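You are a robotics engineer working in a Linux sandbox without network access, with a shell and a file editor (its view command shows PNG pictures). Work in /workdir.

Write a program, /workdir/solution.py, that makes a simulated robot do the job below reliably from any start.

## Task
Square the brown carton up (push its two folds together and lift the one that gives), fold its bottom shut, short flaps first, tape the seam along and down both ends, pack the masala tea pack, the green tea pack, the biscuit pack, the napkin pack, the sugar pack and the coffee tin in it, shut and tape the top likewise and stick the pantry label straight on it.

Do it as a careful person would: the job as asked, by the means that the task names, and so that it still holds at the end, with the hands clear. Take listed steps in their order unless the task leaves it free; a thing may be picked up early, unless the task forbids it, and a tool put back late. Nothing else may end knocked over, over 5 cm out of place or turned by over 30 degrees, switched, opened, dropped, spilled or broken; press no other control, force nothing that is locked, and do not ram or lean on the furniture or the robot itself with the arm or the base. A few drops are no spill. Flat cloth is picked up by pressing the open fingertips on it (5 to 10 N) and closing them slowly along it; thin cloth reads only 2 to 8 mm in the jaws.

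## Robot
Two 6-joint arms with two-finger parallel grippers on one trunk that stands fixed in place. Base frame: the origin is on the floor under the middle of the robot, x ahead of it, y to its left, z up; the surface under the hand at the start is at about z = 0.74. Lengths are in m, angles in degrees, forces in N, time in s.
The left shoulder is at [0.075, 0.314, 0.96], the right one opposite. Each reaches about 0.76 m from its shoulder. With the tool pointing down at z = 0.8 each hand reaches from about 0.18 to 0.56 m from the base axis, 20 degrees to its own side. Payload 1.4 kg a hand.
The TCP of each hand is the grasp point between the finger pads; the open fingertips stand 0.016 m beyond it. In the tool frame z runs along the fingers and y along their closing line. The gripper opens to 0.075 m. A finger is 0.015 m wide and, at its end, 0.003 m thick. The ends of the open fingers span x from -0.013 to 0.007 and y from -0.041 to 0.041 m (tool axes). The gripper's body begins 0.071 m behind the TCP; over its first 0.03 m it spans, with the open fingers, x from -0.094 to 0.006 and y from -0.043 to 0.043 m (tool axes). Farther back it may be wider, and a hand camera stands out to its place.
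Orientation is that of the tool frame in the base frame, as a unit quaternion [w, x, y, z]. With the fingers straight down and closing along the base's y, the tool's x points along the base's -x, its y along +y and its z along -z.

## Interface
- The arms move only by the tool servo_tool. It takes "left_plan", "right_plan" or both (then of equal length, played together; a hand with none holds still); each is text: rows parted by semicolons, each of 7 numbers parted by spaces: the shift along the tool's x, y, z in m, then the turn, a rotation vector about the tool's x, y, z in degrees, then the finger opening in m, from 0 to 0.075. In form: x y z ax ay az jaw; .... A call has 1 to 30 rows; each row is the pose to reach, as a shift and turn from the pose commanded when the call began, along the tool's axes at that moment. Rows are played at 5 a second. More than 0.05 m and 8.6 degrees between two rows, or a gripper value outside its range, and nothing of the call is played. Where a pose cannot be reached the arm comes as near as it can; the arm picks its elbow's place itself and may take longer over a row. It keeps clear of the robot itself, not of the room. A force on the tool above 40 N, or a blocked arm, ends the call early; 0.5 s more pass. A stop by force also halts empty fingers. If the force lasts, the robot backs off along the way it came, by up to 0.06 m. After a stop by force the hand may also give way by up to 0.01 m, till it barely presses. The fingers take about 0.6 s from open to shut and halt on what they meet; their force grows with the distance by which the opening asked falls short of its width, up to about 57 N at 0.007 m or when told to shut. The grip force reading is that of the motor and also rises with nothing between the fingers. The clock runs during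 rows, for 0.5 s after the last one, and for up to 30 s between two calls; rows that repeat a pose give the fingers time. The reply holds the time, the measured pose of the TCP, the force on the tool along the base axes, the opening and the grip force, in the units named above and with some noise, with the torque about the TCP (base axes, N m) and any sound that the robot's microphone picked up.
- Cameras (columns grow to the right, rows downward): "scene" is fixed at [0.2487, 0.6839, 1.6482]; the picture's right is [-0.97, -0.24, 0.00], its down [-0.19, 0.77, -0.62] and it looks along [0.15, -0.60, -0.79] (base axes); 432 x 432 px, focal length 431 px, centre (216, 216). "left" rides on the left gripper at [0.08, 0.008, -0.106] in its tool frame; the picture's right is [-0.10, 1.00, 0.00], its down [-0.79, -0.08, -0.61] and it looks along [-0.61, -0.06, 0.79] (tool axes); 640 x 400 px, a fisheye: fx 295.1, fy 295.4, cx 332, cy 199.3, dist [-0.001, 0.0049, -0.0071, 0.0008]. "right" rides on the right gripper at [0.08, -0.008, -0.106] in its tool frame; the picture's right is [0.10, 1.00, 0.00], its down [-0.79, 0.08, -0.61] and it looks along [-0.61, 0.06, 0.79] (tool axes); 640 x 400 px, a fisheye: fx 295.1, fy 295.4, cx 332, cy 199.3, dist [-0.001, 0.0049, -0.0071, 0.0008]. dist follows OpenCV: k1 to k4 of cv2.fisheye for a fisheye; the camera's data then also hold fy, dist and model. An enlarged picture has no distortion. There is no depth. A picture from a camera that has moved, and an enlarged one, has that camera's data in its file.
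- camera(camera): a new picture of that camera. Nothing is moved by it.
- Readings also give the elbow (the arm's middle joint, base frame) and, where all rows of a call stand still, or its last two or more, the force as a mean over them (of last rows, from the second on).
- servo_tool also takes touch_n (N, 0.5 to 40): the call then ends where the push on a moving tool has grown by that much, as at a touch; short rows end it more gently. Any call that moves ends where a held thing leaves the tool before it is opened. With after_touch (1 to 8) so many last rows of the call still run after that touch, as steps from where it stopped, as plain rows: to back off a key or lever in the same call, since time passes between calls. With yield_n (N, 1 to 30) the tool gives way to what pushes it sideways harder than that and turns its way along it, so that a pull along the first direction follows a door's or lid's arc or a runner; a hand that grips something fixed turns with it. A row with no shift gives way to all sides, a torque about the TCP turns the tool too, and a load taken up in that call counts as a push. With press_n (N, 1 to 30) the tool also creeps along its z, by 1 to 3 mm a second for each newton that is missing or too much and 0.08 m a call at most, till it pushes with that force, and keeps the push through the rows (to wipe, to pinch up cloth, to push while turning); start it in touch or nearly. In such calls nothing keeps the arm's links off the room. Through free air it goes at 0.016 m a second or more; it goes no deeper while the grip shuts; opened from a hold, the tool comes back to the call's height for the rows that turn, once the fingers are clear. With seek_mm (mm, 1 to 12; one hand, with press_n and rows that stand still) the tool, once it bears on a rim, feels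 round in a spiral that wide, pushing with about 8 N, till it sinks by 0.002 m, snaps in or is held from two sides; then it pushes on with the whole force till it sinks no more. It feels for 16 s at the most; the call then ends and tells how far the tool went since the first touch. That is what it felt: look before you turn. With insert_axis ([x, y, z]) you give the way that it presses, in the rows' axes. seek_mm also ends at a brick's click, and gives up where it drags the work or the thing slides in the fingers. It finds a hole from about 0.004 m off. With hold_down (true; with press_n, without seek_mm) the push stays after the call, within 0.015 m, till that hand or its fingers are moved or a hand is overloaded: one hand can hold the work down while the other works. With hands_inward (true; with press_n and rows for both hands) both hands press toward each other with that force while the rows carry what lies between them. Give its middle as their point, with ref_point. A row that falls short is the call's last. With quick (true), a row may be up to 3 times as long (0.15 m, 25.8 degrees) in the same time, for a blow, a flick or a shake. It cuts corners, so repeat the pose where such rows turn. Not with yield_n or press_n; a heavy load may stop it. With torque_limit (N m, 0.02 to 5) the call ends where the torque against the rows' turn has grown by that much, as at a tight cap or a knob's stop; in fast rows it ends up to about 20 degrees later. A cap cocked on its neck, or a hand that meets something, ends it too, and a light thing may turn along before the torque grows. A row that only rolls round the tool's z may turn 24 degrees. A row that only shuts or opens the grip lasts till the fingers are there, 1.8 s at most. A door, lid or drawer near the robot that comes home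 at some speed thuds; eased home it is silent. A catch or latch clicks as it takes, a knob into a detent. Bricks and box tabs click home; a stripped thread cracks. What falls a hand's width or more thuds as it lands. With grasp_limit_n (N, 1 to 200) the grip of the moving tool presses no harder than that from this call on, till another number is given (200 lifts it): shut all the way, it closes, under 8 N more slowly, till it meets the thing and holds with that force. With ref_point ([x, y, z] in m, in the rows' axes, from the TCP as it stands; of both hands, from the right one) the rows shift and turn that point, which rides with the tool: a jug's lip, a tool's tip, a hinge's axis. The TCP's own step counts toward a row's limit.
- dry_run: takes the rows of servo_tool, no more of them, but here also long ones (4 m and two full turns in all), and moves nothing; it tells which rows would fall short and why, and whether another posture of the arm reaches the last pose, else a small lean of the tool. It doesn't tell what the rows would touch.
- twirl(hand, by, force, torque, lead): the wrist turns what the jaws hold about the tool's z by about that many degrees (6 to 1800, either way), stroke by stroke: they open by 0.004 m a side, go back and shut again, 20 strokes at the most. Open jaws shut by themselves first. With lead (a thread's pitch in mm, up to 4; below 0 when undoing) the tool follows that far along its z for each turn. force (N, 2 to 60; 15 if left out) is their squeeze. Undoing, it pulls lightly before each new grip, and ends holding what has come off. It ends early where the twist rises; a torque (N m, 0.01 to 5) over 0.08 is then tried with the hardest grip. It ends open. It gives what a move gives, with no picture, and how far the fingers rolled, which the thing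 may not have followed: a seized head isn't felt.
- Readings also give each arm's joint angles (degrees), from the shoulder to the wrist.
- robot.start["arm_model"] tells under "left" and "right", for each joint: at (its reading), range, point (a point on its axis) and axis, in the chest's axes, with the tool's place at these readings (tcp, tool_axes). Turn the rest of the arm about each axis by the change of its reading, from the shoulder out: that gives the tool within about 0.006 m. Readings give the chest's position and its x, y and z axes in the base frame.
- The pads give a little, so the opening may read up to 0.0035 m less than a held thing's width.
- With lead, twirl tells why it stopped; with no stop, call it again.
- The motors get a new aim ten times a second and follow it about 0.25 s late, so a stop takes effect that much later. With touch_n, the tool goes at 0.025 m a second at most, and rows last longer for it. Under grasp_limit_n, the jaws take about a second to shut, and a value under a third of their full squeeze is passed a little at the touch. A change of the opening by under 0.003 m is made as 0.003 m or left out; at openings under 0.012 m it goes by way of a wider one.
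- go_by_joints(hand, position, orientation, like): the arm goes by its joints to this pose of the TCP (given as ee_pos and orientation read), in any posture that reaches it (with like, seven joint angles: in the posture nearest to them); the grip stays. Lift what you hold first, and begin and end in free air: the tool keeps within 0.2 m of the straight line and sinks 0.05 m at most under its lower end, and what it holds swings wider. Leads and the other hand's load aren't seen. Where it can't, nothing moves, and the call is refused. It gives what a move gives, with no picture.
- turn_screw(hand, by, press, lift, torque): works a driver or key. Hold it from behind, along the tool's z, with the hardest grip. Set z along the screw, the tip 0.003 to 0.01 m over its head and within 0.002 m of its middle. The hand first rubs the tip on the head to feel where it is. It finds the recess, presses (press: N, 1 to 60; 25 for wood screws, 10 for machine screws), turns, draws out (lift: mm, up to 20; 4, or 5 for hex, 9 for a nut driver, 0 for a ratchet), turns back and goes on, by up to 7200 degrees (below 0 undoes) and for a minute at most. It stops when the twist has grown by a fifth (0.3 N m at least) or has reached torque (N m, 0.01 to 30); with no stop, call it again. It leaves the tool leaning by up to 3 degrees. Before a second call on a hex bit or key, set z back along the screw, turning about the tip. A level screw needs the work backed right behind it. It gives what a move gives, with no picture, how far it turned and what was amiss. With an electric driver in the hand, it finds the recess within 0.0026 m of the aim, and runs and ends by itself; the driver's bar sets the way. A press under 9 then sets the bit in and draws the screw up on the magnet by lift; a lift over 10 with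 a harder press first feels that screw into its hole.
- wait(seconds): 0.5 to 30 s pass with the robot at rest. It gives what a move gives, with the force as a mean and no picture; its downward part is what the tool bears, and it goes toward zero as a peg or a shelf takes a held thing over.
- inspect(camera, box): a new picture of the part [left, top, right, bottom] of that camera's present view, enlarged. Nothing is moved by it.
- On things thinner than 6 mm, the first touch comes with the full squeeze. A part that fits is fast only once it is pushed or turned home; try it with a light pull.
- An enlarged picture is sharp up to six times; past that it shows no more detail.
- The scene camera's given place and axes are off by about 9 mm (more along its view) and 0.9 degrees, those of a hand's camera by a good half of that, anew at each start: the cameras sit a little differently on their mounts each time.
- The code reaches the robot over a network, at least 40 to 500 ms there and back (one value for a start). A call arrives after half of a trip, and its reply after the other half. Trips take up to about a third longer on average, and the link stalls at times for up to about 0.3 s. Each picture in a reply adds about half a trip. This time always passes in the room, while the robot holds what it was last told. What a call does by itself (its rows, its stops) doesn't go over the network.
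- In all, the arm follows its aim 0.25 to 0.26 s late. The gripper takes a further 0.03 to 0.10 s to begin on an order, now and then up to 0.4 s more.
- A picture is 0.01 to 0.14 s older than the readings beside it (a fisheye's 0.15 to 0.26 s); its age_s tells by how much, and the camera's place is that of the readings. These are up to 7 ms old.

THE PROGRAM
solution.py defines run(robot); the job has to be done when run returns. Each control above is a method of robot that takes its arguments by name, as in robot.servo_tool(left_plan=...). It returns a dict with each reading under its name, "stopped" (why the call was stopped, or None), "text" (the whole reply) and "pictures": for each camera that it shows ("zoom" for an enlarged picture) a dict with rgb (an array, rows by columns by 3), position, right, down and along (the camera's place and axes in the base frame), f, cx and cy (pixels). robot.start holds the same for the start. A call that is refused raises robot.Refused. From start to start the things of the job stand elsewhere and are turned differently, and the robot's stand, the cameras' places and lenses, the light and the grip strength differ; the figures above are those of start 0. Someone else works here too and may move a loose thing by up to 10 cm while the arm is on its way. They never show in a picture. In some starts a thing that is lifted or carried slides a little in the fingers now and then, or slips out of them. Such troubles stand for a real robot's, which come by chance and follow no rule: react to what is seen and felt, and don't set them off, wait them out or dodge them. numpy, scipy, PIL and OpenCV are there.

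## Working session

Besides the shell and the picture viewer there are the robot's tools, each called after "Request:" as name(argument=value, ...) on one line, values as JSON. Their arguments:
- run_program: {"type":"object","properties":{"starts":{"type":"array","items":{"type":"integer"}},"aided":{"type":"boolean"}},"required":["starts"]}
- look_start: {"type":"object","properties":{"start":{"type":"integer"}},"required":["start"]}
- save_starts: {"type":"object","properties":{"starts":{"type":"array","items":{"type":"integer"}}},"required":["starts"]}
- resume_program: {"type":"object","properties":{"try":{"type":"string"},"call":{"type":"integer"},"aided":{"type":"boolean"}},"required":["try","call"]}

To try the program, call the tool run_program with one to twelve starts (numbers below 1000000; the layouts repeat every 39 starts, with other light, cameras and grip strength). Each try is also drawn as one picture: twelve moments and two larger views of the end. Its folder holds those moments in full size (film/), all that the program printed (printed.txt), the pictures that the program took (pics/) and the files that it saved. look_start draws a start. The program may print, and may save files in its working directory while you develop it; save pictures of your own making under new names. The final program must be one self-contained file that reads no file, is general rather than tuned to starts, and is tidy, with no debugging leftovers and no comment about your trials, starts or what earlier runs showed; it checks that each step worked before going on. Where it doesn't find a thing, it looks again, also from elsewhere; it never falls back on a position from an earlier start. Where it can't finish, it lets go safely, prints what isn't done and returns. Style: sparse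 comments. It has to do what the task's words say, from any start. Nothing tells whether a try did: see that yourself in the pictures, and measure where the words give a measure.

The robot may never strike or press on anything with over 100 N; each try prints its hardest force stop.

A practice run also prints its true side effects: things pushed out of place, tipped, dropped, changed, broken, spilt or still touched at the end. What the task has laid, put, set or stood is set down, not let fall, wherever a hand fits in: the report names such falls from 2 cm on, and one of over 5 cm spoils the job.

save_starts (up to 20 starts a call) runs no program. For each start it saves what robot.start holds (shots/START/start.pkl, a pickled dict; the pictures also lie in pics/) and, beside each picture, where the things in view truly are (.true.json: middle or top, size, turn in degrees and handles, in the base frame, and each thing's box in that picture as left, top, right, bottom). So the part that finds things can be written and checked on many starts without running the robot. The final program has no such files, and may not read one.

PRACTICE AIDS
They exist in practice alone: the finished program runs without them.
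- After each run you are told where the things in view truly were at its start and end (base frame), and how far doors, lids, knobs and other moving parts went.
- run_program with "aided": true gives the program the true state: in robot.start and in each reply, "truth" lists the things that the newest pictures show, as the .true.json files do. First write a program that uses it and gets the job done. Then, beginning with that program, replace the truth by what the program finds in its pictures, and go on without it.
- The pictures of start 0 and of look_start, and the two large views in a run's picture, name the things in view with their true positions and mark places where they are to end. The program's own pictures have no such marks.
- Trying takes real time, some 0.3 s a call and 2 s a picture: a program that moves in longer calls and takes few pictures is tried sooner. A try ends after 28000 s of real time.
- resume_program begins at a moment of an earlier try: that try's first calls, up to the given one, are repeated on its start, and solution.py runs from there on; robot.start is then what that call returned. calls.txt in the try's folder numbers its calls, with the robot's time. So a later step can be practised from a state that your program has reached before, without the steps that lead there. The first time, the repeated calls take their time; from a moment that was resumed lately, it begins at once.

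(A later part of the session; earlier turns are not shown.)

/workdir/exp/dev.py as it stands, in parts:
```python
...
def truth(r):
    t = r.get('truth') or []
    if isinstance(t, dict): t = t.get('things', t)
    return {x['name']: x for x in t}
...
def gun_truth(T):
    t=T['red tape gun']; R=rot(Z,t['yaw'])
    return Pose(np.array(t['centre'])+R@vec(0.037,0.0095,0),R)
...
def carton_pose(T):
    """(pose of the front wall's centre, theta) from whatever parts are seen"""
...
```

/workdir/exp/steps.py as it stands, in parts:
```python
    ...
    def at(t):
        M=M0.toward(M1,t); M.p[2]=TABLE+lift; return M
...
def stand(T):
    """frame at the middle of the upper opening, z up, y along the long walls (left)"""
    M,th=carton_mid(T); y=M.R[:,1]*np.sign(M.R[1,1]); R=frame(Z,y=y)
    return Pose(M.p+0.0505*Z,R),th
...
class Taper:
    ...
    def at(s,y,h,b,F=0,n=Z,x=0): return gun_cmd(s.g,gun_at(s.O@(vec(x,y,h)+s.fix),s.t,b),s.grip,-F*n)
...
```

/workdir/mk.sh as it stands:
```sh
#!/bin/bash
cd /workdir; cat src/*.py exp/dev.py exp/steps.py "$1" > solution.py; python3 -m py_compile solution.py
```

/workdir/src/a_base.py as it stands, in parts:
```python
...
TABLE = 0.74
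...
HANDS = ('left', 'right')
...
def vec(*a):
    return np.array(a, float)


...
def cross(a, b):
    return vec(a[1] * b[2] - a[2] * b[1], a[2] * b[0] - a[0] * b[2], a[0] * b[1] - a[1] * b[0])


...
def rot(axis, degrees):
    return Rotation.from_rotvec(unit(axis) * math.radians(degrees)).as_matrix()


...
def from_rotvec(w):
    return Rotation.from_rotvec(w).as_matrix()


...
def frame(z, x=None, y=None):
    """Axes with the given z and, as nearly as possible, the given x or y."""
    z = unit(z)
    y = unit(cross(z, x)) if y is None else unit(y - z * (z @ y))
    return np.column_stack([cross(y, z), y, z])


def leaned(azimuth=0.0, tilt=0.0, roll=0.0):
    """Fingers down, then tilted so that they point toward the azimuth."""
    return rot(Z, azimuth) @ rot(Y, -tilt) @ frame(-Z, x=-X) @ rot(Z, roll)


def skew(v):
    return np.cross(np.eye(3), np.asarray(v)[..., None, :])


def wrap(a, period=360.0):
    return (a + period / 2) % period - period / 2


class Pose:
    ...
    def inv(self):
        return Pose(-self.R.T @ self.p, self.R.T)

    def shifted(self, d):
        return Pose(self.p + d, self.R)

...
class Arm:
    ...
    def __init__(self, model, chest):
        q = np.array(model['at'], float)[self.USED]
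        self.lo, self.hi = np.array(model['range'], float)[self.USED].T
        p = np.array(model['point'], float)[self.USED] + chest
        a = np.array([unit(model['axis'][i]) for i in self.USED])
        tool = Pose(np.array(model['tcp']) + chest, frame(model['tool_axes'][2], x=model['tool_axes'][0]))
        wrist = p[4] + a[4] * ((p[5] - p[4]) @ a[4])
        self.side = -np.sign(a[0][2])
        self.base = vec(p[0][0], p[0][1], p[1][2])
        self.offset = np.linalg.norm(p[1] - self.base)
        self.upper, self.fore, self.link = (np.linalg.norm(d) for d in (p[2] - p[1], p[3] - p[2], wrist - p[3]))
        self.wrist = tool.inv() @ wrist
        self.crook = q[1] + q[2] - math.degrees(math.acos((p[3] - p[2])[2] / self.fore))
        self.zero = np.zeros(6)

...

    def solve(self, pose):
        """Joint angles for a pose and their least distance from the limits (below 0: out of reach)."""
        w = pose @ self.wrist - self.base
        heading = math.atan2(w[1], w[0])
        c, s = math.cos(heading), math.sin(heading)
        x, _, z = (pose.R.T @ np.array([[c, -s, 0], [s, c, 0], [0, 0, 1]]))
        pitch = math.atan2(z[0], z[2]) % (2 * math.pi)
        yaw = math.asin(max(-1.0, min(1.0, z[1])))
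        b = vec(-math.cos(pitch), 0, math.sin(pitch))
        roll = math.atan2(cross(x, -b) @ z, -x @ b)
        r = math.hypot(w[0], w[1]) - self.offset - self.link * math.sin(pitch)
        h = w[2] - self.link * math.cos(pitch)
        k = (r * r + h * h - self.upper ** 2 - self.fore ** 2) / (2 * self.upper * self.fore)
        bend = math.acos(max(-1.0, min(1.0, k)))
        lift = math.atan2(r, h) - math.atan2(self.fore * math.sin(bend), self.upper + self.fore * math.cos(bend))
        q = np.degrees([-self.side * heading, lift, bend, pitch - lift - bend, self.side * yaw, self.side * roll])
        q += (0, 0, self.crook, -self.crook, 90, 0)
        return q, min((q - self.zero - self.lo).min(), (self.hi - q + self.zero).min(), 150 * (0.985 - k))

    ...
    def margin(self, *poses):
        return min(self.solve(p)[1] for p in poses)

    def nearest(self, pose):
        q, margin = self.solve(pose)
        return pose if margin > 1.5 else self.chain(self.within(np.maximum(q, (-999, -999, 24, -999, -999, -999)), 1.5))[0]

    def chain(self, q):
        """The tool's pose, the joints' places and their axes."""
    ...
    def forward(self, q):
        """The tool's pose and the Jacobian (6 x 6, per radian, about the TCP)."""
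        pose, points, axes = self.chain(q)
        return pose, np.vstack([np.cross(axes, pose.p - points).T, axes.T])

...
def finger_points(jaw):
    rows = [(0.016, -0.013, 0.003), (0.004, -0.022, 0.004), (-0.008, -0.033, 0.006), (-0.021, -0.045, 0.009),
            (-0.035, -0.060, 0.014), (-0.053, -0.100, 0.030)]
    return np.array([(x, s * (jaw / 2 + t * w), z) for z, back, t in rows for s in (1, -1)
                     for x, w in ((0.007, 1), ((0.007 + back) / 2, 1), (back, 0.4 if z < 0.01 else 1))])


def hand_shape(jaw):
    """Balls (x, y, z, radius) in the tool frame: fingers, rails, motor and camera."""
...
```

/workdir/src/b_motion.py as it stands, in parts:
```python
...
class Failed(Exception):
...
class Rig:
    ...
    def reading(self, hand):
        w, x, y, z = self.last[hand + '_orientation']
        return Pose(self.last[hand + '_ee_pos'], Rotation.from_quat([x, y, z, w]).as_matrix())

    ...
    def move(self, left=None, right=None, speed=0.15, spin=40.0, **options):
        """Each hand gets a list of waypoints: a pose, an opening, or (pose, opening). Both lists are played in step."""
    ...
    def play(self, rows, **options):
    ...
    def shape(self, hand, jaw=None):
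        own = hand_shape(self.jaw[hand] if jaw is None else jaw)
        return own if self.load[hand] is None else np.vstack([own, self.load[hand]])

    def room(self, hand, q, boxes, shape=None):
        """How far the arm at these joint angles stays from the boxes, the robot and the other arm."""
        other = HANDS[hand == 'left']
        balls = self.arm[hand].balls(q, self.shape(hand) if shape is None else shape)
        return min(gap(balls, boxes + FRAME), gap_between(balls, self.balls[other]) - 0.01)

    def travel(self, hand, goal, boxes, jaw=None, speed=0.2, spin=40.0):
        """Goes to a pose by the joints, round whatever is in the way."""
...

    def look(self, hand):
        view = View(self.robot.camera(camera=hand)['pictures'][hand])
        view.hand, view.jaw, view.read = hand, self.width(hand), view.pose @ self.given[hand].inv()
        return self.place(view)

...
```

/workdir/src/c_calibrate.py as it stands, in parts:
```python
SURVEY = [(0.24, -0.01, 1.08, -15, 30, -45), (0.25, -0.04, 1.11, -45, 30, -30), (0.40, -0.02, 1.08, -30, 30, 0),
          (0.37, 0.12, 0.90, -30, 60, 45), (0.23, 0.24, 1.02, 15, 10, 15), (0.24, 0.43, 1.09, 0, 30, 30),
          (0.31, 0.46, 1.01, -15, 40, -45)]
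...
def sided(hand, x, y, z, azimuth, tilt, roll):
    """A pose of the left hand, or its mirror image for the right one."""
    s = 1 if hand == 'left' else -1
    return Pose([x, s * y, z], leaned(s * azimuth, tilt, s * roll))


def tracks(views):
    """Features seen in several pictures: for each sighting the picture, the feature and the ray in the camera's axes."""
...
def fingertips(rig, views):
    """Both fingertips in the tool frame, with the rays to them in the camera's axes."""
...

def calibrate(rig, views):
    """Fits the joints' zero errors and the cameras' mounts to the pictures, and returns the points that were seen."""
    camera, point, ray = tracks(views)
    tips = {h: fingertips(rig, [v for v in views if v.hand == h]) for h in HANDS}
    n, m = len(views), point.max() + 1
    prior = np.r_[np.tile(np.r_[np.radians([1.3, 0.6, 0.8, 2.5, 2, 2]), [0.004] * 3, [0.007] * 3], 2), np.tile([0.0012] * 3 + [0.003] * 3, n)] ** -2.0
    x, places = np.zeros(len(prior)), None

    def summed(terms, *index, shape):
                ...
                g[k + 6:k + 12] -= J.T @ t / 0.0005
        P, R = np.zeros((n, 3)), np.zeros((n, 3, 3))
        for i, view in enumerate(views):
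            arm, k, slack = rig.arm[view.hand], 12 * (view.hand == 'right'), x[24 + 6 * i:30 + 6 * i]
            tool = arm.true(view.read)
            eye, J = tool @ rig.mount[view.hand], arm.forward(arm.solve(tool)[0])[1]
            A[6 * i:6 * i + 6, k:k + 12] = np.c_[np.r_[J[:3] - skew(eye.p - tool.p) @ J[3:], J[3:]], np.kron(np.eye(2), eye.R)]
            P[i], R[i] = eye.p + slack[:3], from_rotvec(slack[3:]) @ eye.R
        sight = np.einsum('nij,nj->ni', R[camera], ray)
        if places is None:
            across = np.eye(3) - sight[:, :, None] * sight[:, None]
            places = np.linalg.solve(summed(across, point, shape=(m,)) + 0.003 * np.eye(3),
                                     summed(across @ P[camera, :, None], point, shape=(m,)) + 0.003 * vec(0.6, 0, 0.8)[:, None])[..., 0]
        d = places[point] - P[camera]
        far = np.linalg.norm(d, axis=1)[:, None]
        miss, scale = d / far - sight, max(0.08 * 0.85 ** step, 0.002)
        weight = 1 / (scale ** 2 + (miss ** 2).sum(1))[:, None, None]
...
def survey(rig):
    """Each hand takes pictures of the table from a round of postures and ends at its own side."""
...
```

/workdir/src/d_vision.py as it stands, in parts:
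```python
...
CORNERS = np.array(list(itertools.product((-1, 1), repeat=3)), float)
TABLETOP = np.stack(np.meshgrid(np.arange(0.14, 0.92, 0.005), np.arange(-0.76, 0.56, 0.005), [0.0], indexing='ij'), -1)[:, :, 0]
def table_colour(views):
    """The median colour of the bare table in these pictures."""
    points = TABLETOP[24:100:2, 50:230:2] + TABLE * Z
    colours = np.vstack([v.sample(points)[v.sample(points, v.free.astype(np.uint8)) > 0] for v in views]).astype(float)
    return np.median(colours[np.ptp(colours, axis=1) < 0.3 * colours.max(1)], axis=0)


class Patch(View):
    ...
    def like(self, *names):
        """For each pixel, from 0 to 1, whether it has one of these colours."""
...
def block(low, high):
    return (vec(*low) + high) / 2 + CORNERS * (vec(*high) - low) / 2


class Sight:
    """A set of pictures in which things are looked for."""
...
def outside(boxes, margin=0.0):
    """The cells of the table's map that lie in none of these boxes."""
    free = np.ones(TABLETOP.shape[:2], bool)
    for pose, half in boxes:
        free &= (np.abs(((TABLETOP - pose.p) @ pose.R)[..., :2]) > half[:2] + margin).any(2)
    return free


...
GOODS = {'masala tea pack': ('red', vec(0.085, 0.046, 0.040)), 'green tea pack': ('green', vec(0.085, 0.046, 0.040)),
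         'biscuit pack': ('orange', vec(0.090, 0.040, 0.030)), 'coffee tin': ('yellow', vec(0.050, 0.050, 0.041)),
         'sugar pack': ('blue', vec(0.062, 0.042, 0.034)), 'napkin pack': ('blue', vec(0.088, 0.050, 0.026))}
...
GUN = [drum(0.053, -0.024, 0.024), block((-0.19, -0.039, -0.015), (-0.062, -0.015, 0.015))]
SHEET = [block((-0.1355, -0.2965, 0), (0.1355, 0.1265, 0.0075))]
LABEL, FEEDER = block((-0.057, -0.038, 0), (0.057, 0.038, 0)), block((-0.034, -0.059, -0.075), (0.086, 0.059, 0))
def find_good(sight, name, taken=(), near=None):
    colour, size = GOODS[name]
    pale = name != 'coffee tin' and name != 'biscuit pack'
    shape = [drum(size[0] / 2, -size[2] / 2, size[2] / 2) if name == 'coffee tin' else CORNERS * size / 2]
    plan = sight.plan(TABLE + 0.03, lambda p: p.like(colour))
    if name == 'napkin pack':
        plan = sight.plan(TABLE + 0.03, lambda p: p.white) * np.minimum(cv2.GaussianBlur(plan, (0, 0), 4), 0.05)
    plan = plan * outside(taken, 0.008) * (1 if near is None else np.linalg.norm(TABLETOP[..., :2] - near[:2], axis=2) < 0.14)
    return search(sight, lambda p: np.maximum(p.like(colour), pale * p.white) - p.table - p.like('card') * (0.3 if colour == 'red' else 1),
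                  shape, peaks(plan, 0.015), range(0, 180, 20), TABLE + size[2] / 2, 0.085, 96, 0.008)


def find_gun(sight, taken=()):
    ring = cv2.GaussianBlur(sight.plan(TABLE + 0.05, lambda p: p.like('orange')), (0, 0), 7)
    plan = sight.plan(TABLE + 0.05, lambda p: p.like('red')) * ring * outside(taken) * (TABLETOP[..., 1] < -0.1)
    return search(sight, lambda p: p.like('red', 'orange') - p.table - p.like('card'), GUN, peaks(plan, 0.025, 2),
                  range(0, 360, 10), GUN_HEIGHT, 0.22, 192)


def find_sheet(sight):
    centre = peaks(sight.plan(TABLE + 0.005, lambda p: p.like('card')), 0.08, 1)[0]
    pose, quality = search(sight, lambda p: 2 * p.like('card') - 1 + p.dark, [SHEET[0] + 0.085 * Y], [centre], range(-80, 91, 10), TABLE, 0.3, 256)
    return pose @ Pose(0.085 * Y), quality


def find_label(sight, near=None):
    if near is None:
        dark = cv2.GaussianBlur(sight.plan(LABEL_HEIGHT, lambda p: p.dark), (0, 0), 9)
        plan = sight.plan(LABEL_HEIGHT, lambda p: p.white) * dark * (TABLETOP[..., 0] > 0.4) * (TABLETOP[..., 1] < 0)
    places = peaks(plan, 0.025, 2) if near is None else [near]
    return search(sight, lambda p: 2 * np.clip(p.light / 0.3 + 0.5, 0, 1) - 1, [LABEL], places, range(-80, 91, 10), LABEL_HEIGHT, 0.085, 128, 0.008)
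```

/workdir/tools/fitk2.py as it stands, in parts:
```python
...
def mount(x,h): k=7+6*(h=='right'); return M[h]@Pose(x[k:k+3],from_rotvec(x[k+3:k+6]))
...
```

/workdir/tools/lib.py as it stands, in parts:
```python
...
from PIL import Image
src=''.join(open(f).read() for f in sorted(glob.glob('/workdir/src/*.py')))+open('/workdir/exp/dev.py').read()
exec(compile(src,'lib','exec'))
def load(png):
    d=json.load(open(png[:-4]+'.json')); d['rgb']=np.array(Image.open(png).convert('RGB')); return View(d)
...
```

View /tmp/m.png

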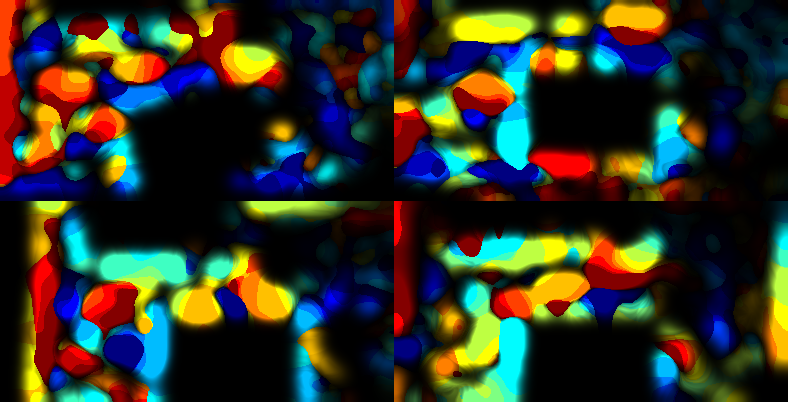

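```bash
cd /workdir && python3 - <<'E'
s=open('src/a_base.py').read()
a=s.index('        self.zero = np.zeros(6)'); b=s.index('    def solve(')
s=s[:a]+'''        self.zero, self.stand = np.zeros(6), Pose(0 * Z)

    def misread(self, q):
        """By how much the joints truly stand beyond their readings: zero errors, sag and play."""
        pose, points, axes = self.chain(q)
        torque = (axes * np.cross(pose @ vec(-0.035, 0, -0.11) - points, -6.9 * Z)).sum(1)
        torque[1] += axes[1] @ cross(points[2] + points[3] - 2 * points[1], -14 * Z)
        return self.zero + vec(0, 0.05, 0.08, 0.27, 0.65, 0.5) * torque + vec(0, 0, 0, 0.04, 0.08, 0.1) * np.tanh(torque / 0.05)

    def true(self, read):
        q = self.solve(read)[0]
        return self.stand @ self.chain(q + self.misread(q))[0] @ self.chain(q)[0].inv() @ read

    def read(self, true):
        true = self.stand.inv() @ true
        q = self.solve(true)[0]
        return self.chain(q - self.misread(q))[0] @ self.chain(q)[0].inv() @ true

'''+s[b:]
s=s.replace("pose if margin > 1.5 else","pose if margin > 2.5 else").replace("(-999, -999, 24, -999, -999, -999)), 1.5)","(-999, -999, 25, -999, -999, -999)), 2.5)")
open('src/a_base.py','w').write(s)

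s=open('src/c_calibrate.py').read()
a=s.index('def calibrate('); b=s.index('        sight = np.einsum')
s=s[:a]+'''def lowest(pose, jaw=0.0):
    """The fingertip corner that is nearest to the table."""
    corners = pose @ finger_points(jaw)[:6]
    return corners[corners[:, 2].argmin()]


def calibrate(rig, views, touches=()):
    """Fits the arms' and the cameras' errors to pictures and to touches of the table. Returns the points that were seen."""
    camera, point, ray = tracks(views)
    tips = {h: fingertips(rig, [v for v in views if v.hand == h and v.jaw > 0.07]) for h in HANDS}
    n, m = len(views), point.max() + 1
    spread = np.r_[np.radians([1.0, 0.6, 0.7, 2.5, 2, 2]), [0.005] * 3, [0.007] * 3, [0.005] * 3, [0.007] * 3]
    prior = np.r_[spread, spread, np.tile([0.001] * 3 + [0.0025] * 3, n)] ** -2.0
    x, places = np.zeros(len(prior)), None

    def summed(terms, *index, shape):
        total = np.zeros(shape + terms.shape[1:])
        np.add.at(total, index, terms)
        return total

    def sway(hand, tool, place):
        """How a place on the hand shifts and turns with the errors of its arm."""
        arm, k, D = rig.arm[hand], 18 * (hand == 'right'), np.zeros((6, len(x)))
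        D[:, k:k + 6] = np.block([[np.eye(3), -skew(place - tool.p)], [np.zeros((3, 3)), np.eye(3)]]) @ arm.forward(arm.solve(tool)[0])[1]
        D[:, k + 6:k + 12] = np.block([[np.eye(3), -skew(place - arm.base)], [np.zeros((3, 3)), np.eye(3)]])
        return D

    for step in range(36):
        H, g, A = np.diag(prior), -prior * x, np.c_[np.zeros((6 * n, 36)), np.eye(6 * n)]
        for k, h in ((0, 'left'), (18, 'right')):
            arm = rig.arm[h]
            arm.zero, arm.stand = np.degrees(x[k:k + 6]), Pose(arm.base + x[k + 6:k + 9], from_rotvec(x[k + 9:k + 12])) @ Pose(-arm.base)
            rig.mount[h] = rig.given[h] @ Pose(x[k + 12:k + 15], from_rotvec(x[k + 15:k + 18]))
            for tip, seen in tips[h]:
                t = rig.mount[h].inv() @ tip
                J = (np.eye(3) - np.outer(seen, seen)) @ np.c_[-np.eye(3), skew(t)] / 0.0005
                H[k + 12:k + 18, k + 12:k + 18] += J.T @ J
                g[k + 12:k + 18] -= J.T @ t / 0.0005
        for hand, read in touches:
            tool = rig.arm[hand].true(read)
            J, sunk = sway(hand, tool, lowest(tool))[2], TABLE - lowest(tool)[2]
            weight = 1 / (0.001 ** 2 + (step > 10) * sunk ** 2 / 4)
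            H, g = H + weight * np.outer(J, J), g + weight * sunk * J
        P, R = np.zeros((n, 3)), np.zeros((n, 3, 3))
        for i, view in enumerate(views):
            tool, k, slack = rig.arm[view.hand].true(view.read), 18 * (view.hand == 'right'), x[36 + 6 * i:42 + 6 * i]
            eye = tool @ rig.mount[view.hand]
            A[6 * i:6 * i + 6] += sway(view.hand, tool, eye.p)
            A[6 * i:6 * i + 6, k + 12:k + 18] = np.kron(np.eye(2), eye.R)
            P[i], R[i] = eye.p + slack[:3], from_rotvec(slack[3:]) @ eye.R
'''+s[b:]
open('src/c_calibrate.py','w').write(s)

s=open('src/b_motion.py').read()
s=s.replace('''    def look(self, hand):''','''    def touch(self, hand, direction, reach, step=0.005):
        """Steps along a direction till the hand no longer follows. False if nothing was met."""
        start, stuck = self.cmd[hand], 0.0
        for k in range(1, round(reach / step) + 1):
            before = self.pose(hand).p
            self.move(**{hand: start.shifted(k * step * direction)}, speed=0.05)
            went = (self.pose(hand).p - before) @ direction
            stuck = stuck + step - went if went < 0.5 * step else 0.0
            if self.ended or stuck > 0.0065 and k > 2:
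                return True
        return False

    def look(self, hand):''')
open('src/b_motion.py','w').write(s)
E
cat > src/f_scene.py <<'E'


def yaw_of(pose):
    return math.degrees(math.atan2(pose.R[1, 0], pose.R[0, 0]))


def box_of(pose, part):
    return pose @ Pose((part.max(0) + part.min(0)) / 2), np.ptp(part, axis=0) / 2


def find_placard(points):
    """A box round the leaning board at the back, from the points seen on it."""
    points = points[(points[:, 2] > 0.79) & (points[:, 2] < 1.02) & (points[:, 0] > 0.5) & (points[:, 0] < 1.0) & (np.abs(points[:, 1] - 0.05) < 0.42)]
    if len(points) < 20:
        return []
    terms = np.c_[np.ones(len(points)), points[:, 1:] - (0, TABLE)]
    plane = least_squares(lambda c: (terms @ c - points[:, 0]) / 0.003, (np.median(points[:, 0]) - 0.06, 0, 0.4), loss='cauchy').x
    on = points[np.abs(terms @ plane - points[:, 0]) < 0.008]
    y = np.percentile(on[:, 1], (2, 98)).mean()
    foot = Pose([plane[0] + plane[1] * y, y, TABLE], frame(vec(plane[2], 0, 1), y=vec(plane[1], 1, 0)))
    return [box_of(foot, block((0, -0.225, 0), (0.1, 0.225, 0.3)))]


class Scene:
    """Where the things on the table are."""

    def __init__(self, rig, views, points):
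        sight = Sight(rig, views)
        self.fixed, self.goods, self.carton = find_placard(points), {}, None
        self.sheet, self.gun, self.label = None, None, None
        self.sheet = self.sure('carton', find_sheet(sight))
        self.gun = self.sure('tape gun', find_gun(sight, self.boxes()))
        self.label = self.sure('label', find_label(sight))
        self.fixed.append(box_of(self.label, FEEDER))
        for name in GOODS:
            self.goods[name] = self.sure(name, find_good(sight, name, self.boxes()))
        corners = np.vstack([pose @ (CORNERS * half) for pose, half in self.boxes()])
        self.ground = cv2.convexHull(corners[:, :2].astype(np.float32))

    @staticmethod
    def sure(name, found):
        if found[1] < 0.5:
            raise Failed(f'the {name} was not found')
        return found[0]

    def boxes(self, *but):
        boxes = list(self.fixed) + [(pose, GOODS[name][1] / 2) for name, pose in self.goods.items() if name not in but]
        if self.sheet is not None and 'carton' not in but:
            boxes.append(box_of(self.sheet, SHEET[0]))
        if self.carton is not None and 'carton' not in but:
            boxes += self.carton.boxes()
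        if self.gun is not None and 'gun' not in but:
            boxes += [box_of(self.gun, part) for part in GUN + [GUN_HEAD]]
        if self.label is not None:
            boxes.append(box_of(self.label, LABEL))
        return boxes

    def inland(self, point):
        """How far a point lies within the part of the table that is known to bear things."""
        return cv2.pointPolygonTest(self.ground, (float(point[0]), float(point[1])), True)


def reaching(rig, hand, point, tilts=(0, 10, 20, 30, 40, 50), roll=0):
    """The most upright pose with the TCP at this point that is well within reach."""
    d = point - rig.arm[hand].base
    poses = [Pose(point, leaned(math.degrees(math.atan2(d[1], d[0])), tilt, roll)) for tilt in tilts]
    return next((p for p in poses if rig.arm[hand].margin(p, p.shifted(0.06 * Z)) > 8), None)


def feel_table(rig, scene):
    """Each hand touches the bare table at three places far apart."""
    touches, views, boxes = [], [], scene.boxes()
    for hand in HANDS:
        spots = [reaching(rig, hand, p + (TABLE + 0.016) * Z, (0, 10, 20)) for p in TABLETOP[::4, ::4][outside(boxes, 0.032)[::4, ::4]]
                 if scene.inland(p) > 0.015 and p[0] > 0.24]
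        spots = [p for p in spots if p and rig.room(hand, rig.arm[hand].solve(p.shifted(0.03 * Z))[0], boxes, hand_shape(0.0)) > 0.022][::2]
        if len(spots) < 3:
            continue
        for spot in max(itertools.combinations(spots[::1 + len(spots) // 40], 3), key=lambda c: abs(cross(c[1].p - c[0].p, c[2].p - c[0].p)[2])):
            rig.travel(hand, spot.shifted(0.05 * Z), boxes, jaw=0.0)
            views.append(rig.look(hand))
            rig.move(**{hand: spot.shifted(0.016 * Z)}, speed=0.08)
            if rig.touch(hand, -Z, 0.045):
                touches.append((hand, rig.reading(hand)))
            rig.move(**{hand: spot.shifted(0.06 * Z)})
        rig.travel(hand, sided(hand, *SURVEY[-1]), boxes)
    return touches, views


def take_stock(rig):
    views = survey(rig)
    points = calibrate(rig, views)
    rig.grey = {h: table_colour([v for v in views if v.hand == h]) for h in HANDS}
    touches, more = feel_table(rig, Scene(rig, views, points))
    return Scene(rig, views + more, calibrate(rig, views + more, touches))
E
sed -i 's/^SHEET = /GUN_HEAD = block((0.04, -0.072, -0.027), (0.118, 0, 0.027))\nSHEET = /' src/d_vision.py
python3 - <<'E'
s=open('/workdir/src/d_vision.py').read()
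s=s.replace('''    plan = sight.plan(TABLE + 0.03, lambda p: p.like(colour))
    if name == 'napkin pack':
        plan = sight.plan(TABLE + 0.03, lambda p: p.white) * np.minimum(cv2.GaussianBlur(plan, (0, 0), 4), 0.05)
    plan = plan * outside(taken, 0.008) * (1 if''','''    plan = sight.plan(TABLE + 0.03, lambda p: p.like(colour)) * outside(taken, 0.008)
    if name == 'napkin pack':
        plan = sight.plan(TABLE + 0.03, lambda p: p.white) * np.minimum(cv2.GaussianBlur(plan, (0, 0), 4), 0.05) * outside(taken, 0.015)
    plan = plan * (1 if''')
open('/workdir/src/d_vision.py','w').write(s)
E
cat > exp/dev2.py <<'E'


# ---- dev layer 2: logging robot, state snapshots
import time
def freeze(v):
    if isinstance(v,dict): return {k:freeze(x) for k,x in v.items()}
    if isinstance(v,(list,tuple)): return type(v)(freeze(x) for x in v)
    if type(v).__name__ in globals() and isinstance(globals()[type(v).__name__],type) and hasattr(v,'__dict__'):
        return {'__c':type(v).__name__,**{k:freeze(x) for k,x in v.__dict__.items() if k not in('robot','rig') and not callable(x)}}
    return v
def thaw(v):
    if isinstance(v,dict):
        d={k:thaw(x) for k,x in v.items() if k!='__c'}
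        if '__c' not in v: return d
        o=object.__new__(globals()[v['__c']]); o.__dict__.update(d); return o
    if isinstance(v,(list,tuple)): return type(v)(thaw(x) for x in v)
    return v
class Spy:
    def __init__(s,robot): s.r=robot; s.start=robot.start; s.T=dict(truth(robot.start)); s.now=dict(s.T); s.n=0; s.t0=time.time()
    def __getattr__(s,k):
        f=getattr(s.r,k)
        if k=='Refused' or not callable(f): return f
        def call(**a):
            r=f(**a); s.n+=1; s.now=truth(r); s.T.update(s.now); return r
        return call
def mark(g,tag,*state):
    """snapshot for resuming: resume at the printed call"""
    g.wait(0.5) if hasattr(g,'wait') else setattr(g,'last',g.robot.wait(seconds=0.5))
    pickle.dump((g.last['clock'],g.robot.n,freeze((g,)+state)),open(f'mark_{tag}.pkl','wb'))
    print(f'[{tag} call {g.robot.n} t={g.last["clock"]:.0f} real {time.time()-g.robot.t0:.0f}]')
def restore(robot,run,tag):
    c,n,st=pickle.load(open(f'/workdir/runs/{run}/mark_{tag}.pkl','rb')); st=thaw(st); g=st[0]
    old={h:g.reading(h) for h in HANDS}; g.robot=Spy(robot); g.robot.n=n; g.last=robot.start
    d=max(np.linalg.norm(g.reading(h).p-old[h].p) for h in HANDS)
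    if d>0.002: print('RESUME MISMATCH',d)
    return st
def keepviews(g,tag,views):
    pickle.dump((freeze(views),dict(g.robot.T),g.grey,dict(g.robot.now)),open(f'views_{tag}.pkl','wb'))
def off(P,Q,per=360): return f"{np.round((P.p-Q.p)[:2]*1000).astype(int).tolist()} {wrap(yaw_of(P)-yaw_of(Q),per):.1f}"
def true_sheet(T):
    P=carton_pose({n:t for n,t in T.items()})[0]; return Pose([*P.p[:2],TABLE],rot(Z,yaw_of(P)))
def scene_errors(S,T):
    t=T['pantry label']; o=['label '+off(S.label,Pose(t['centre'],rot(Z,t['yaw']+90)),180),'gun '+off(S.gun,gun_truth(T))]
    if S.sheet is not None: o.append('sheet '+off(S.sheet,true_sheet(T),180))
    o+=[n[:3]+' '+off(P,Pose(T[n]['centre'],rot(Z,T[n]['yaw'])),180 if 'tin' not in n else .01) for n,P in S.goods.items()]
    print(' | '.join(o))
Rig=_Rig
E
sed -i 's#exp/dev.py exp/steps.py#exp/dev.py exp/dev2.py#' mk.sh
sed -i "s#+open('/workdir/exp/dev.py').read()#+open('/workdir/exp/dev.py').read()+open('/workdir/exp/dev2.py').read()#" tools/lib.py
cat > exp/e38.py <<'E'
def run(robot):
    g = Rig(Spy(robot))
    views = survey(g); points = calibrate(g, views)
    g.grey = {h: table_colour([v for v in views if v.hand == h]) for h in HANDS}
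    S=Scene(g, views, points); scene_errors(S,g.robot.T)
    touches, more = feel_table(g, S)
    tz=lambda: print([(h[0],np.round(lowest(g.arm[h].true(r))*1000-(0,0,740)).astype(int).tolist()) for h,r in touches]); tz()
    pickle.dump(freeze((g,views+more,touches,g.robot.T)),open('stock.pkl','wb'))
    S=Scene(g, views + more, calibrate(g, views + more, touches)); scene_errors(S,g.robot.T); tz()
    mark(g,'stock',S)
E
./mk.sh exp/e38.py
cat > tools/out.sh <<'E'
#!/bin/bash
cd /workdir/runs; n=${1:-$(ls | tail -1 | cut -c1-3)}; for d in ${n}_start*; do echo "== $d"; cat $d/printed.txt; done
E
```

```text
(no output)
```

Request:
run_program(starts=[1,9,22,26], aided=true)

```text
start 1: the program crashed; ended at 56 s after 30 calls; force stops 0; side effects: none; picture: runs/075_start1/film.png
truly, at the start (base frame, m): brown carton middle [0.472, -0.022, 0.742], turned -91.0 degrees; masala tea pack middle [0.377, 0.191, 0.76], turned 21.0 degrees; brown carton inside top [0.428, -0.021, 0.828], turned -91.0 degrees; green tea pack middle [0.52, 0.388, 0.76], turned 103.0 degrees; biscuit pack middle [0.589, 0.2, 0.755], turned -115.0 degrees; napkin pack middle [0.385, 0.294, 0.753], turned -133.0 degrees; sugar pack middle [0.664, -0.095, 0.757], turned 129.0 degrees; coffee tin middle [0.691, 0.03, 0.76], turned 93.0 degrees; pantry label middle [0.819, -0.235, 0.815], turned -96.0 degrees; brown carton back bottom flap middle [0.375, -0.19, 0.752], turned to 0.0 degrees (shut 90.0, open 0.0); brown carton front bottom flap middle [0.378, -0.02, 0.742], turned to 0.0 degrees (shut 90.0, open 0.0); brown carton back wall middle [0.469, -0.192, 0.752], turned to 178.0 degrees (shut 90.0, open 0.0); brown carton left bottom flap middle [0.383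, 0.02, 0.749], turned to 0.0 degrees (shut 90.0, open 0.0); brown carton left wall middle [0.473, 0.018, 0.749], turned to 2.0 degrees (shut 90.0, open 0.0); brown carton back top flap middle [0.563, -0.193, 0.752], turned to 0.0 degrees (shut 90.0, open 0.0); brown carton front top flap middle [0.566, -0.024, 0.742], turned to 0.0 degrees (shut 90.0, open 0.0)
truly, at the end (base frame, m): brown carton middle [0.472, -0.022, 0.742], turned -91.0 degrees; masala tea pack middle [0.377, 0.191, 0.76], turned 21.0 degrees; brown carton inside top [0.428, -0.021, 0.828], turned -91.0 degrees; green tea pack middle [0.52, 0.388, 0.76], turned 103.0 degrees; biscuit pack middle [0.589, 0.2, 0.755], turned -115.0 degrees; napkin pack middle [0.385, 0.294, 0.753], turned -133.0 degrees; sugar pack middle [0.664, -0.095, 0.757], turned 129.0 degrees; coffee tin middle [0.691, 0.03, 0.76], turned 93.0 degrees; pantry label middle [0.819, -0.235, 0.815], turned -96.0 degrees; red tape gun middle [0.486, -0.414, 0.769], turned 5.0 degrees; brown carton right bottom flap middle [0.379, -0.23, 0.745], turned to -0.0 degrees (shut 90.0, open 0.0); brown carton back bottom flap middle [0.375, -0.19, 0.752], turned to 0.0 degrees (shut 90.0, open 0.0); brown carton right wall middle [0.469, -0.232, 0.745], turned to 2.0 degrees (shut 90.0, open 0.0); brown carton back wall middle [0.469, -0.192, 0.752], turned to 178.0 degrees (shut 90.0, open 0.0); fuse carrier middle [0.393, 0.8, 0.765], turned 180.0 degrees; parts board middle [0.393, 0.8, 0.757], turned -90.0 degrees
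truly, parts that move: brown carton back bottom flap turns from 90 (shut) to 0 (open) degrees: 0 at the start, 0 to 0 on the way, 0 at the end; brown carton front bottom flap turns from 90 (shut) to 0 (open) degrees: 0 at the start, 0 to 0 on the way, 0 at the end; brown carton back wall turns from 90 (shut) to 0 (open) degrees: 178 at the start, 178 to 178 on the way, 178 at the end; brown carton left bottom flap turns from 90 (shut) to 0 (open) degrees: 0 at the start, 0 to 0 on the way, 0 at the end; brown carton left wall turns from 90 (shut) to 0 (open) degrees: 2 at the start, 2 to 2 on the way, 2 at the end; brown carton back top flap turns from 90 (shut) to 0 (open) degrees: 0 at the start, 0 to 0 on the way, 0 at the end; brown carton front top flap turns from 90 (shut) to 0 (open) degrees: 0 at the start, 0 to 0 on the way, 0 at the end; brown carton left top flap turns from 90 (shut) to 0 (open) degrees: 0 at the start, 0 to 0 on the way, 0 at the end
Traceback (most recent call last):
  File "solution.py", line 1263, in run
    S=Scene(g, views, points); scene_errors(S,g.robot.T)
  File "solution.py", line 863, in __init__
    self.goods[name] = self.sure(name, find_good(sight, name, self.boxes()))
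                       ~~~~~~~~~^^^^^^^^^^^^^^^^^^^^^^^^^^^^^^^^^^^^^^^^^^^^
  File "solution.py", line 870, in sure
    raise Failed(f'the {name} was not found')
<run_path>.Failed: the masala tea pack was not found

start 9: the program crashed; ended at 137 s after 96 calls; force stops 0; side effects: none; picture: runs/075_start9/film.png
truly, at the start (base frame, m): brown carton middle [0.267, -0.063, 0.742], turned -86.0 degrees; masala tea pack middle [0.397, 0.137, 0.76], turned -7.0 degrees; brown carton inside top [0.223, -0.067, 0.828], turned -86.0 degrees; green tea pack middle [0.26, 0.286, 0.76], turned 85.0 degrees; biscuit pack middle [0.516, 0.257, 0.755], turned -78.0 degrees; napkin pack middle [0.491, 0.026, 0.753], turned 175.0 degrees; sugar pack middle [0.391, 0.209, 0.757], turned -176.0 degrees; coffee tin middle [0.527, -0.095, 0.76], turned -60.0 degrees; pantry label middle [0.534, -0.308, 0.815], turned -85.0 degrees; brown carton front top flap middle [0.361, -0.056, 0.742], turned to 0.0 degrees (shut 90.0, open 0.0); brown carton left top flap middle [0.354, -0.017, 0.749], turned to 0.0 degrees (shut 90.0, open 0.0); brown carton left wall middle [0.264, -0.023, 0.749], turned to 2.0 degrees (shut 90.0, open 0.0); brown carton back top flap middle [0.374, -0.226, 0.752], turned to 0.0 degrees (shut 90.0, open 0.0); brown carton back wall middle [0.28, -0.233, 0.752], turned to 178.0 degrees (shut 90.0, open 0.0); brown carton front bottom flap middle [0.174, -0.071, 0.742], turned to 0.0 degrees (shut 90.0, open 0.0); brown carton left bottom flap middle [0.174, -0.03, 0.749], turned to 0.0 degrees (shut 90.0, open 0.0)
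truly, at the end (base frame, m): brown carton middle [0.267, -0.063, 0.742], turned -86.0 degrees; masala tea pack middle [0.397, 0.137, 0.76], turned -7.0 degrees; brown carton inside top [0.223, -0.067, 0.828], turned -86.0 degrees; green tea pack middle [0.26, 0.286, 0.76], turned 85.0 degrees; biscuit pack middle [0.516, 0.257, 0.755], turned -78.0 degrees; napkin pack middle [0.491, 0.026, 0.753], turned 175.0 degrees; sugar pack middle [0.391, 0.209, 0.757], turned -176.0 degrees; coffee tin middle [0.45, -0.068, 0.76], turned -57.0 degrees; pantry label middle [0.534, -0.308, 0.815], turned -85.0 degrees; red tape gun middle [0.432, -0.522, 0.769], turned 26.0 degrees; brown carton right wall middle [0.283, -0.273, 0.745], turned to 2.0 degrees (shut 90.0, open 0.0); brown carton right top flap middle [0.373, -0.266, 0.745], turned to -0.0 degrees (shut 90.0, open 0.0); brown carton back wall middle [0.28, -0.233, 0.752], turned to 178.0 degrees (shut 90.0, open 0.0); brown carton back top flap middle [0.374, -0.226, 0.752], turned to 0.0 degrees (shut 90.0, open 0.0); label feeder middle [0.56, -0.306, 0.777], turned -85.0 degrees; brown carton back bottom flap middle [0.187, -0.24, 0.752], turned to 0.0 degrees (shut 90.0, open 0.0)
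truly, parts that move: brown carton front top flap turns from 90 (shut) to 0 (open) degrees: 0 at the start, 0 to 0 on the way, 0 at the end; brown carton left top flap turns from 90 (shut) to 0 (open) degrees: 0 at the start, 0 to 0 on the way, 0 at the end; brown carton left wall turns from 90 (shut) to 0 (open) degrees: 2 at the start, 2 to 2 on the way, 2 at the end; brown carton back top flap turns from 90 (shut) to 0 (open) degrees: 0 at the start, 0 to 0 on the way, 0 at the end; brown carton back wall turns from 90 (shut) to 0 (open) degrees: 178 at the start, 178 to 178 on the way, 178 at the end; brown carton front bottom flap turns from 90 (shut) to 0 (open) degrees: 0 at the start, 0 to 0 on the way, 0 at the end; brown carton left bottom flap turns from 90 (shut) to 0 (open) degrees: 0 at the start, 0 to 0 on the way, 0 at the end; brown carton back bottom flap turns from 90 (shut) to 0 (open) degrees: 0 at the start, 0 to 0 on the way, 0 at the end
label [-22, -9] -1.8 | gun [-25, -4] -0.2 | sheet [-17, -8] -0.7 | mas [-12, -5] -1.5 | gre [-10, -3] -0.8 | bis [-11, -8] -0.4 | cof [-18, -9] 0.0 | sug [-10, -7] -0.3 | nap [-14, -8] 0.9
[('l', [335, 302, -1]), ('l', [421, -78, -3]), ('l', [581, 296, -5]), ('r', [260, -537, 0]), ('r', [460, -41, -6]), ('r', [599, -446, -7])]
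Traceback (most recent call last):
  File "solution.py", line 1267, in run
    S=Scene(g, views + more, calibrate(g, views + more, touches)); scene_errors(S,g.robot.T); tz()
  File "solution.py", line 863, in __init__
    self.goods[name] = self.sure(name, find_good(sight, name, self.boxes()))
                       ~~~~~~~~~^^^^^^^^^^^^^^^^^^^^^^^^^^^^^^^^^^^^^^^^^^^^
  File "solution.py", line 870, in sure
    raise Failed(f'the {name} was not found')
<run_path>.Failed: the green tea pack was not found

start 22: the program ran to its end; ended at 145 s after 94 calls; force stops 0; side effects: none; picture: runs/075_start22/film.png
truly, at the start (base frame, m): masala tea pack middle [0.262, 0.278, 0.76], turned 20.0 degrees; brown carton inside top [0.37, 0.083, 0.828], turned -118.0 degrees; green tea pack middle [0.305, 0.399, 0.76], turned -102.0 degrees; biscuit pack middle [0.47, 0.269, 0.755], turned 77.0 degrees; napkin pack middle [0.578, 0.314, 0.753], turned 2.0 degrees; sugar pack middle [0.415, 0.375, 0.757], turned -99.0 degrees; coffee tin middle [0.554, 0.389, 0.76], turned 28.0 degrees; pantry label middle [0.66, -0.217, 0.815], turned -95.0 degrees; brown carton back bottom flap middle [0.248, -0.045, 0.752], turned to 0.0 degrees (shut 90.0, open 0.0); brown carton back wall middle [0.331, -0.088, 0.752], turned to 178.0 degrees (shut 90.0, open 0.0); brown carton front bottom flap middle [0.327, 0.106, 0.742], turned to 0.0 degrees (shut 90.0, open 0.0); brown carton left bottom flap middle [0.349, 0.139, 0.749], turned to 0.0 degrees (shut 90.0, open 0.0); brown carton back top flap middle [0.414, -0.132, 0.752], turned to 0.0 degrees (shut 90.0, open 0.0); brown carton left wall middle [0.429, 0.097, 0.749], turned to 2.0 degrees (shut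 90.0, open 0.0); brown carton front top flap middle [0.493, 0.018, 0.742], turned to 0.0 degrees (shut 90.0, open 0.0); brown carton left top flap middle [0.508, 0.056, 0.749], turned to 0.0 degrees (shut 90.0, open 0.0)
truly, at the end (base frame, m): masala tea pack middle [0.262, 0.278, 0.76], turned 20.0 degrees; green tea pack middle [0.305, 0.399, 0.76], turned -102.0 degrees; biscuit pack middle [0.47, 0.269, 0.755], turned 77.0 degrees; napkin pack middle [0.578, 0.314, 0.753], turned 2.0 degrees; sugar pack middle [0.415, 0.375, 0.757], turned -99.0 degrees; coffee tin middle [0.554, 0.389, 0.76], turned 28.0 degrees; pantry label middle [0.66, -0.217, 0.815], turned -95.0 degrees; red tape gun middle [0.419, -0.396, 0.769], turned -4.0 degrees; brown carton right top flap middle [0.392, -0.166, 0.745], turned to -0.0 degrees (shut 90.0, open 0.0); brown carton left bottom flap middle [0.349, 0.139, 0.749], turned to 0.0 degrees (shut 90.0, open 0.0); brown carton back top flap middle [0.414, -0.132, 0.752], turned to 0.0 degrees (shut 90.0, open 0.0); brown carton front bottom flap middle [0.327, 0.106, 0.742], turned to 0.0 degrees (shut 90.0, open 0.0)
truly, parts that move: brown carton back bottom flap turns from 90 (shut) to 0 (open) degrees: 0 at the start, 0 to 0 on the way, 0 at the end; brown carton back wall turns from 90 (shut) to 0 (open) degrees: 178 at the start, 178 to 178 on the way, 178 at the end; brown carton front bottom flap turns from 90 (shut) to 0 (open) degrees: 0 at the start, 0 to 0 on the way, 0 at the end; brown carton left bottom flap turns from 90 (shut) to 0 (open) degrees: 0 at the start, 0 to 0 on the way, 0 at the end; brown carton back top flap turns from 90 (shut) to 0 (open) degrees: 0 at the start, 0 to 0 on the way,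 0 at the end; brown carton left wall turns from 90 (shut) to 0 (open) degrees: 2 at the start, 2 to 2 on the way, 2 at the end; brown carton front top flap turns from 90 (shut) to 0 (open) degrees: 0 at the start, 0 to 0 on the way, 0 at the end; brown carton left top flap turns from 90 (shut) to 0 (open) degrees: 0 at the start, 0 to 0 on the way, 0 at the end
label [-21, -2] 0.1 | gun [-16, -3] -0.0 | sheet [-12, 2] -0.3 | mas [-12, 0] -0.1 | gre [-11, -2] -0.6 | bis [-13, -1] -1.8 | cof [-12, -3] 0.0 | sug [-10, -3] -3.5 | nap [-13, -1] -7.6
[('l', [394, 304, -2]), ('l', [577, 159, -5]), ('l', [601, 399, -5]), ('r', [313, -366, -1]), ('r', [539, -42, -3]), ('r', [595, -340, -4])]
label [-17, -4] 0.3 | gun [-16, -2] 0.0 | sheet [-9, 0] -0.6 | mas [-11, 0] -0.2 | gre [-10, -1] -1.2 | bis [-11, -2] -2.2 | cof [-9, -2] -0.0 | sug [-11, -2] -0.1 | nap [-14, 1] -11.7
[('l', [395, 304, 1]), ('l', [579, 159, -1]), ('l', [602, 399, 0]), ('r', [295, -360, 1]), ('r', [540, -42, 0]), ('r', [596, -339, -1])]
[stock call 94 t=144 real 94]

start 26: the program crashed; ended at 54 s after 30 calls; force stops 0; side effects: none; picture: runs/075_start26/film.png
truly, at the start (base frame, m): brown carton middle [0.424, -0.087, 0.742], turned -91.0 degrees; masala tea pack middle [0.293, 0.08, 0.76], turned 8.0 degrees; brown carton inside top [0.38, -0.086, 0.828], turned -91.0 degrees; green tea pack middle [0.352, 0.306, 0.76], turned 34.0 degrees; biscuit pack middle [0.395, 0.134, 0.755], turned -73.0 degrees; napkin pack middle [0.507, 0.179, 0.753], turned -116.0 degrees; sugar pack middle [0.606, -0.123, 0.757], turned -158.0 degrees; coffee tin middle [0.288, 0.172, 0.76], turned 135.0 degrees; pantry label middle [0.734, -0.294, 0.815], turned -113.0 degrees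; brown carton right bottom flap middle [0.33, -0.295, 0.745], turned to -0.0 degrees (shut 90.0, open 0.0); brown carton back bottom flap middle [0.327, -0.255, 0.752], turned to 0.0 degrees (shut 90.0, open 0.0); fuse carrier middle [0.293, 0.7, 0.765], turned 180.0 degrees; parts board middle [0.293, 0.7, 0.757], turned -90.0 degrees; brown carton back wall middle [0.421, -0.257, 0.752], turned to 178.0 degrees (shut 90.0, open 0.0); red tape gun middle [0.51, -0.56, 0.769], turned 0.0 degrees; cover plate middle [0.453, 0.695, 0.753], turned -90.0 degrees
truly, at the end (base frame, m): brown carton middle [0.424, -0.087, 0.742], turned -91.0 degrees; masala tea pack middle [0.293, 0.08, 0.76], turned 8.0 degrees; brown carton inside top [0.38, -0.086, 0.828], turned -91.0 degrees; green tea pack middle [0.352, 0.306, 0.76], turned 34.0 degrees; biscuit pack middle [0.395, 0.134, 0.755], turned -73.0 degrees; napkin pack middle [0.507, 0.179, 0.753], turned -116.0 degrees; sugar pack middle [0.606, -0.123, 0.757], turned -158.0 degrees; coffee tin middle [0.288, 0.172, 0.76], turned 135.0 degrees; pantry label middle [0.734, -0.294, 0.815], turned -113.0 degrees; brown carton right bottom flap middle [0.33, -0.295, 0.745], turned to -0.0 degrees (shut 90.0, open 0.0); fuse carrier middle [0.293, 0.7, 0.765], turned 180.0 degrees; brown carton back bottom flap middle [0.327, -0.255, 0.752], turned to 0.0 degrees (shut 90.0, open 0.0); brown carton right wall middle [0.42, -0.297, 0.745], turned to 2.0 degrees (shut 90.0, open 0.0); parts board middle [0.293, 0.7, 0.757], turned -90.0 degrees; red tape gun middle [0.51, -0.56, 0.769], turned 0.0 degrees; brown carton back wall middle [0.421, -0.257, 0.752], turned to 178.0 degrees (shut 90.0, open 0.0)
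truly, parts that move: brown carton right bottom flap turns from 90 (shut) to 0 (open) degrees: -0 at the start, -0 to -0 on the way, -0 at the end; brown carton back bottom flap turns from 90 (shut) to 0 (open) degrees: 0 at the start, 0 to 0 on the way, 0 at the end; brown carton back wall turns from 90 (shut) to 0 (open) degrees: 178 at the start, 178 to 178 on the way, 178 at the end; brown carton left bottom flap turns from 90 (shut) to 0 (open) degrees: 0 at the start, 0 to 0 on the way, 0 at the end; brown carton front bottom flap turns from 90 (shut) to 0 (open) degrees: 0 at the start, 0 to 0 on the way, 0 at the end; brown carton left wall turns from 90 (shut) to 0 (open) degrees: 2 at the start, 2 to 2 on the way, 2 at the end; brown carton back top flap turns from 90 (shut) to 0 (open) degrees: 0 at the start, 0 to 0 on the way, 0 at the end; brown carton left top flap turns from 90 (shut) to 0 (open) degrees: 0 at the start, 0 to 0 on the way, 0 at the end
Traceback (most recent call last):
  File "solution.py", line 1263, in run
    S=Scene(g, views, points); scene_errors(S,g.robot.T)
  File "solution.py", line 863, in __init__
    self.goods[name] = self.sure(name, find_good(sight, name, self.boxes()))
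                       ~~~~~~~~~^^^^^^^^^^^^^^^^^^^^^^^^^^^^^^^^^^^^^^^^^^^^
  File "solution.py", line 870, in sure
    raise Failed(f'the {name} was not found')
<run_path>.Failed: the coffee tin was not found
```

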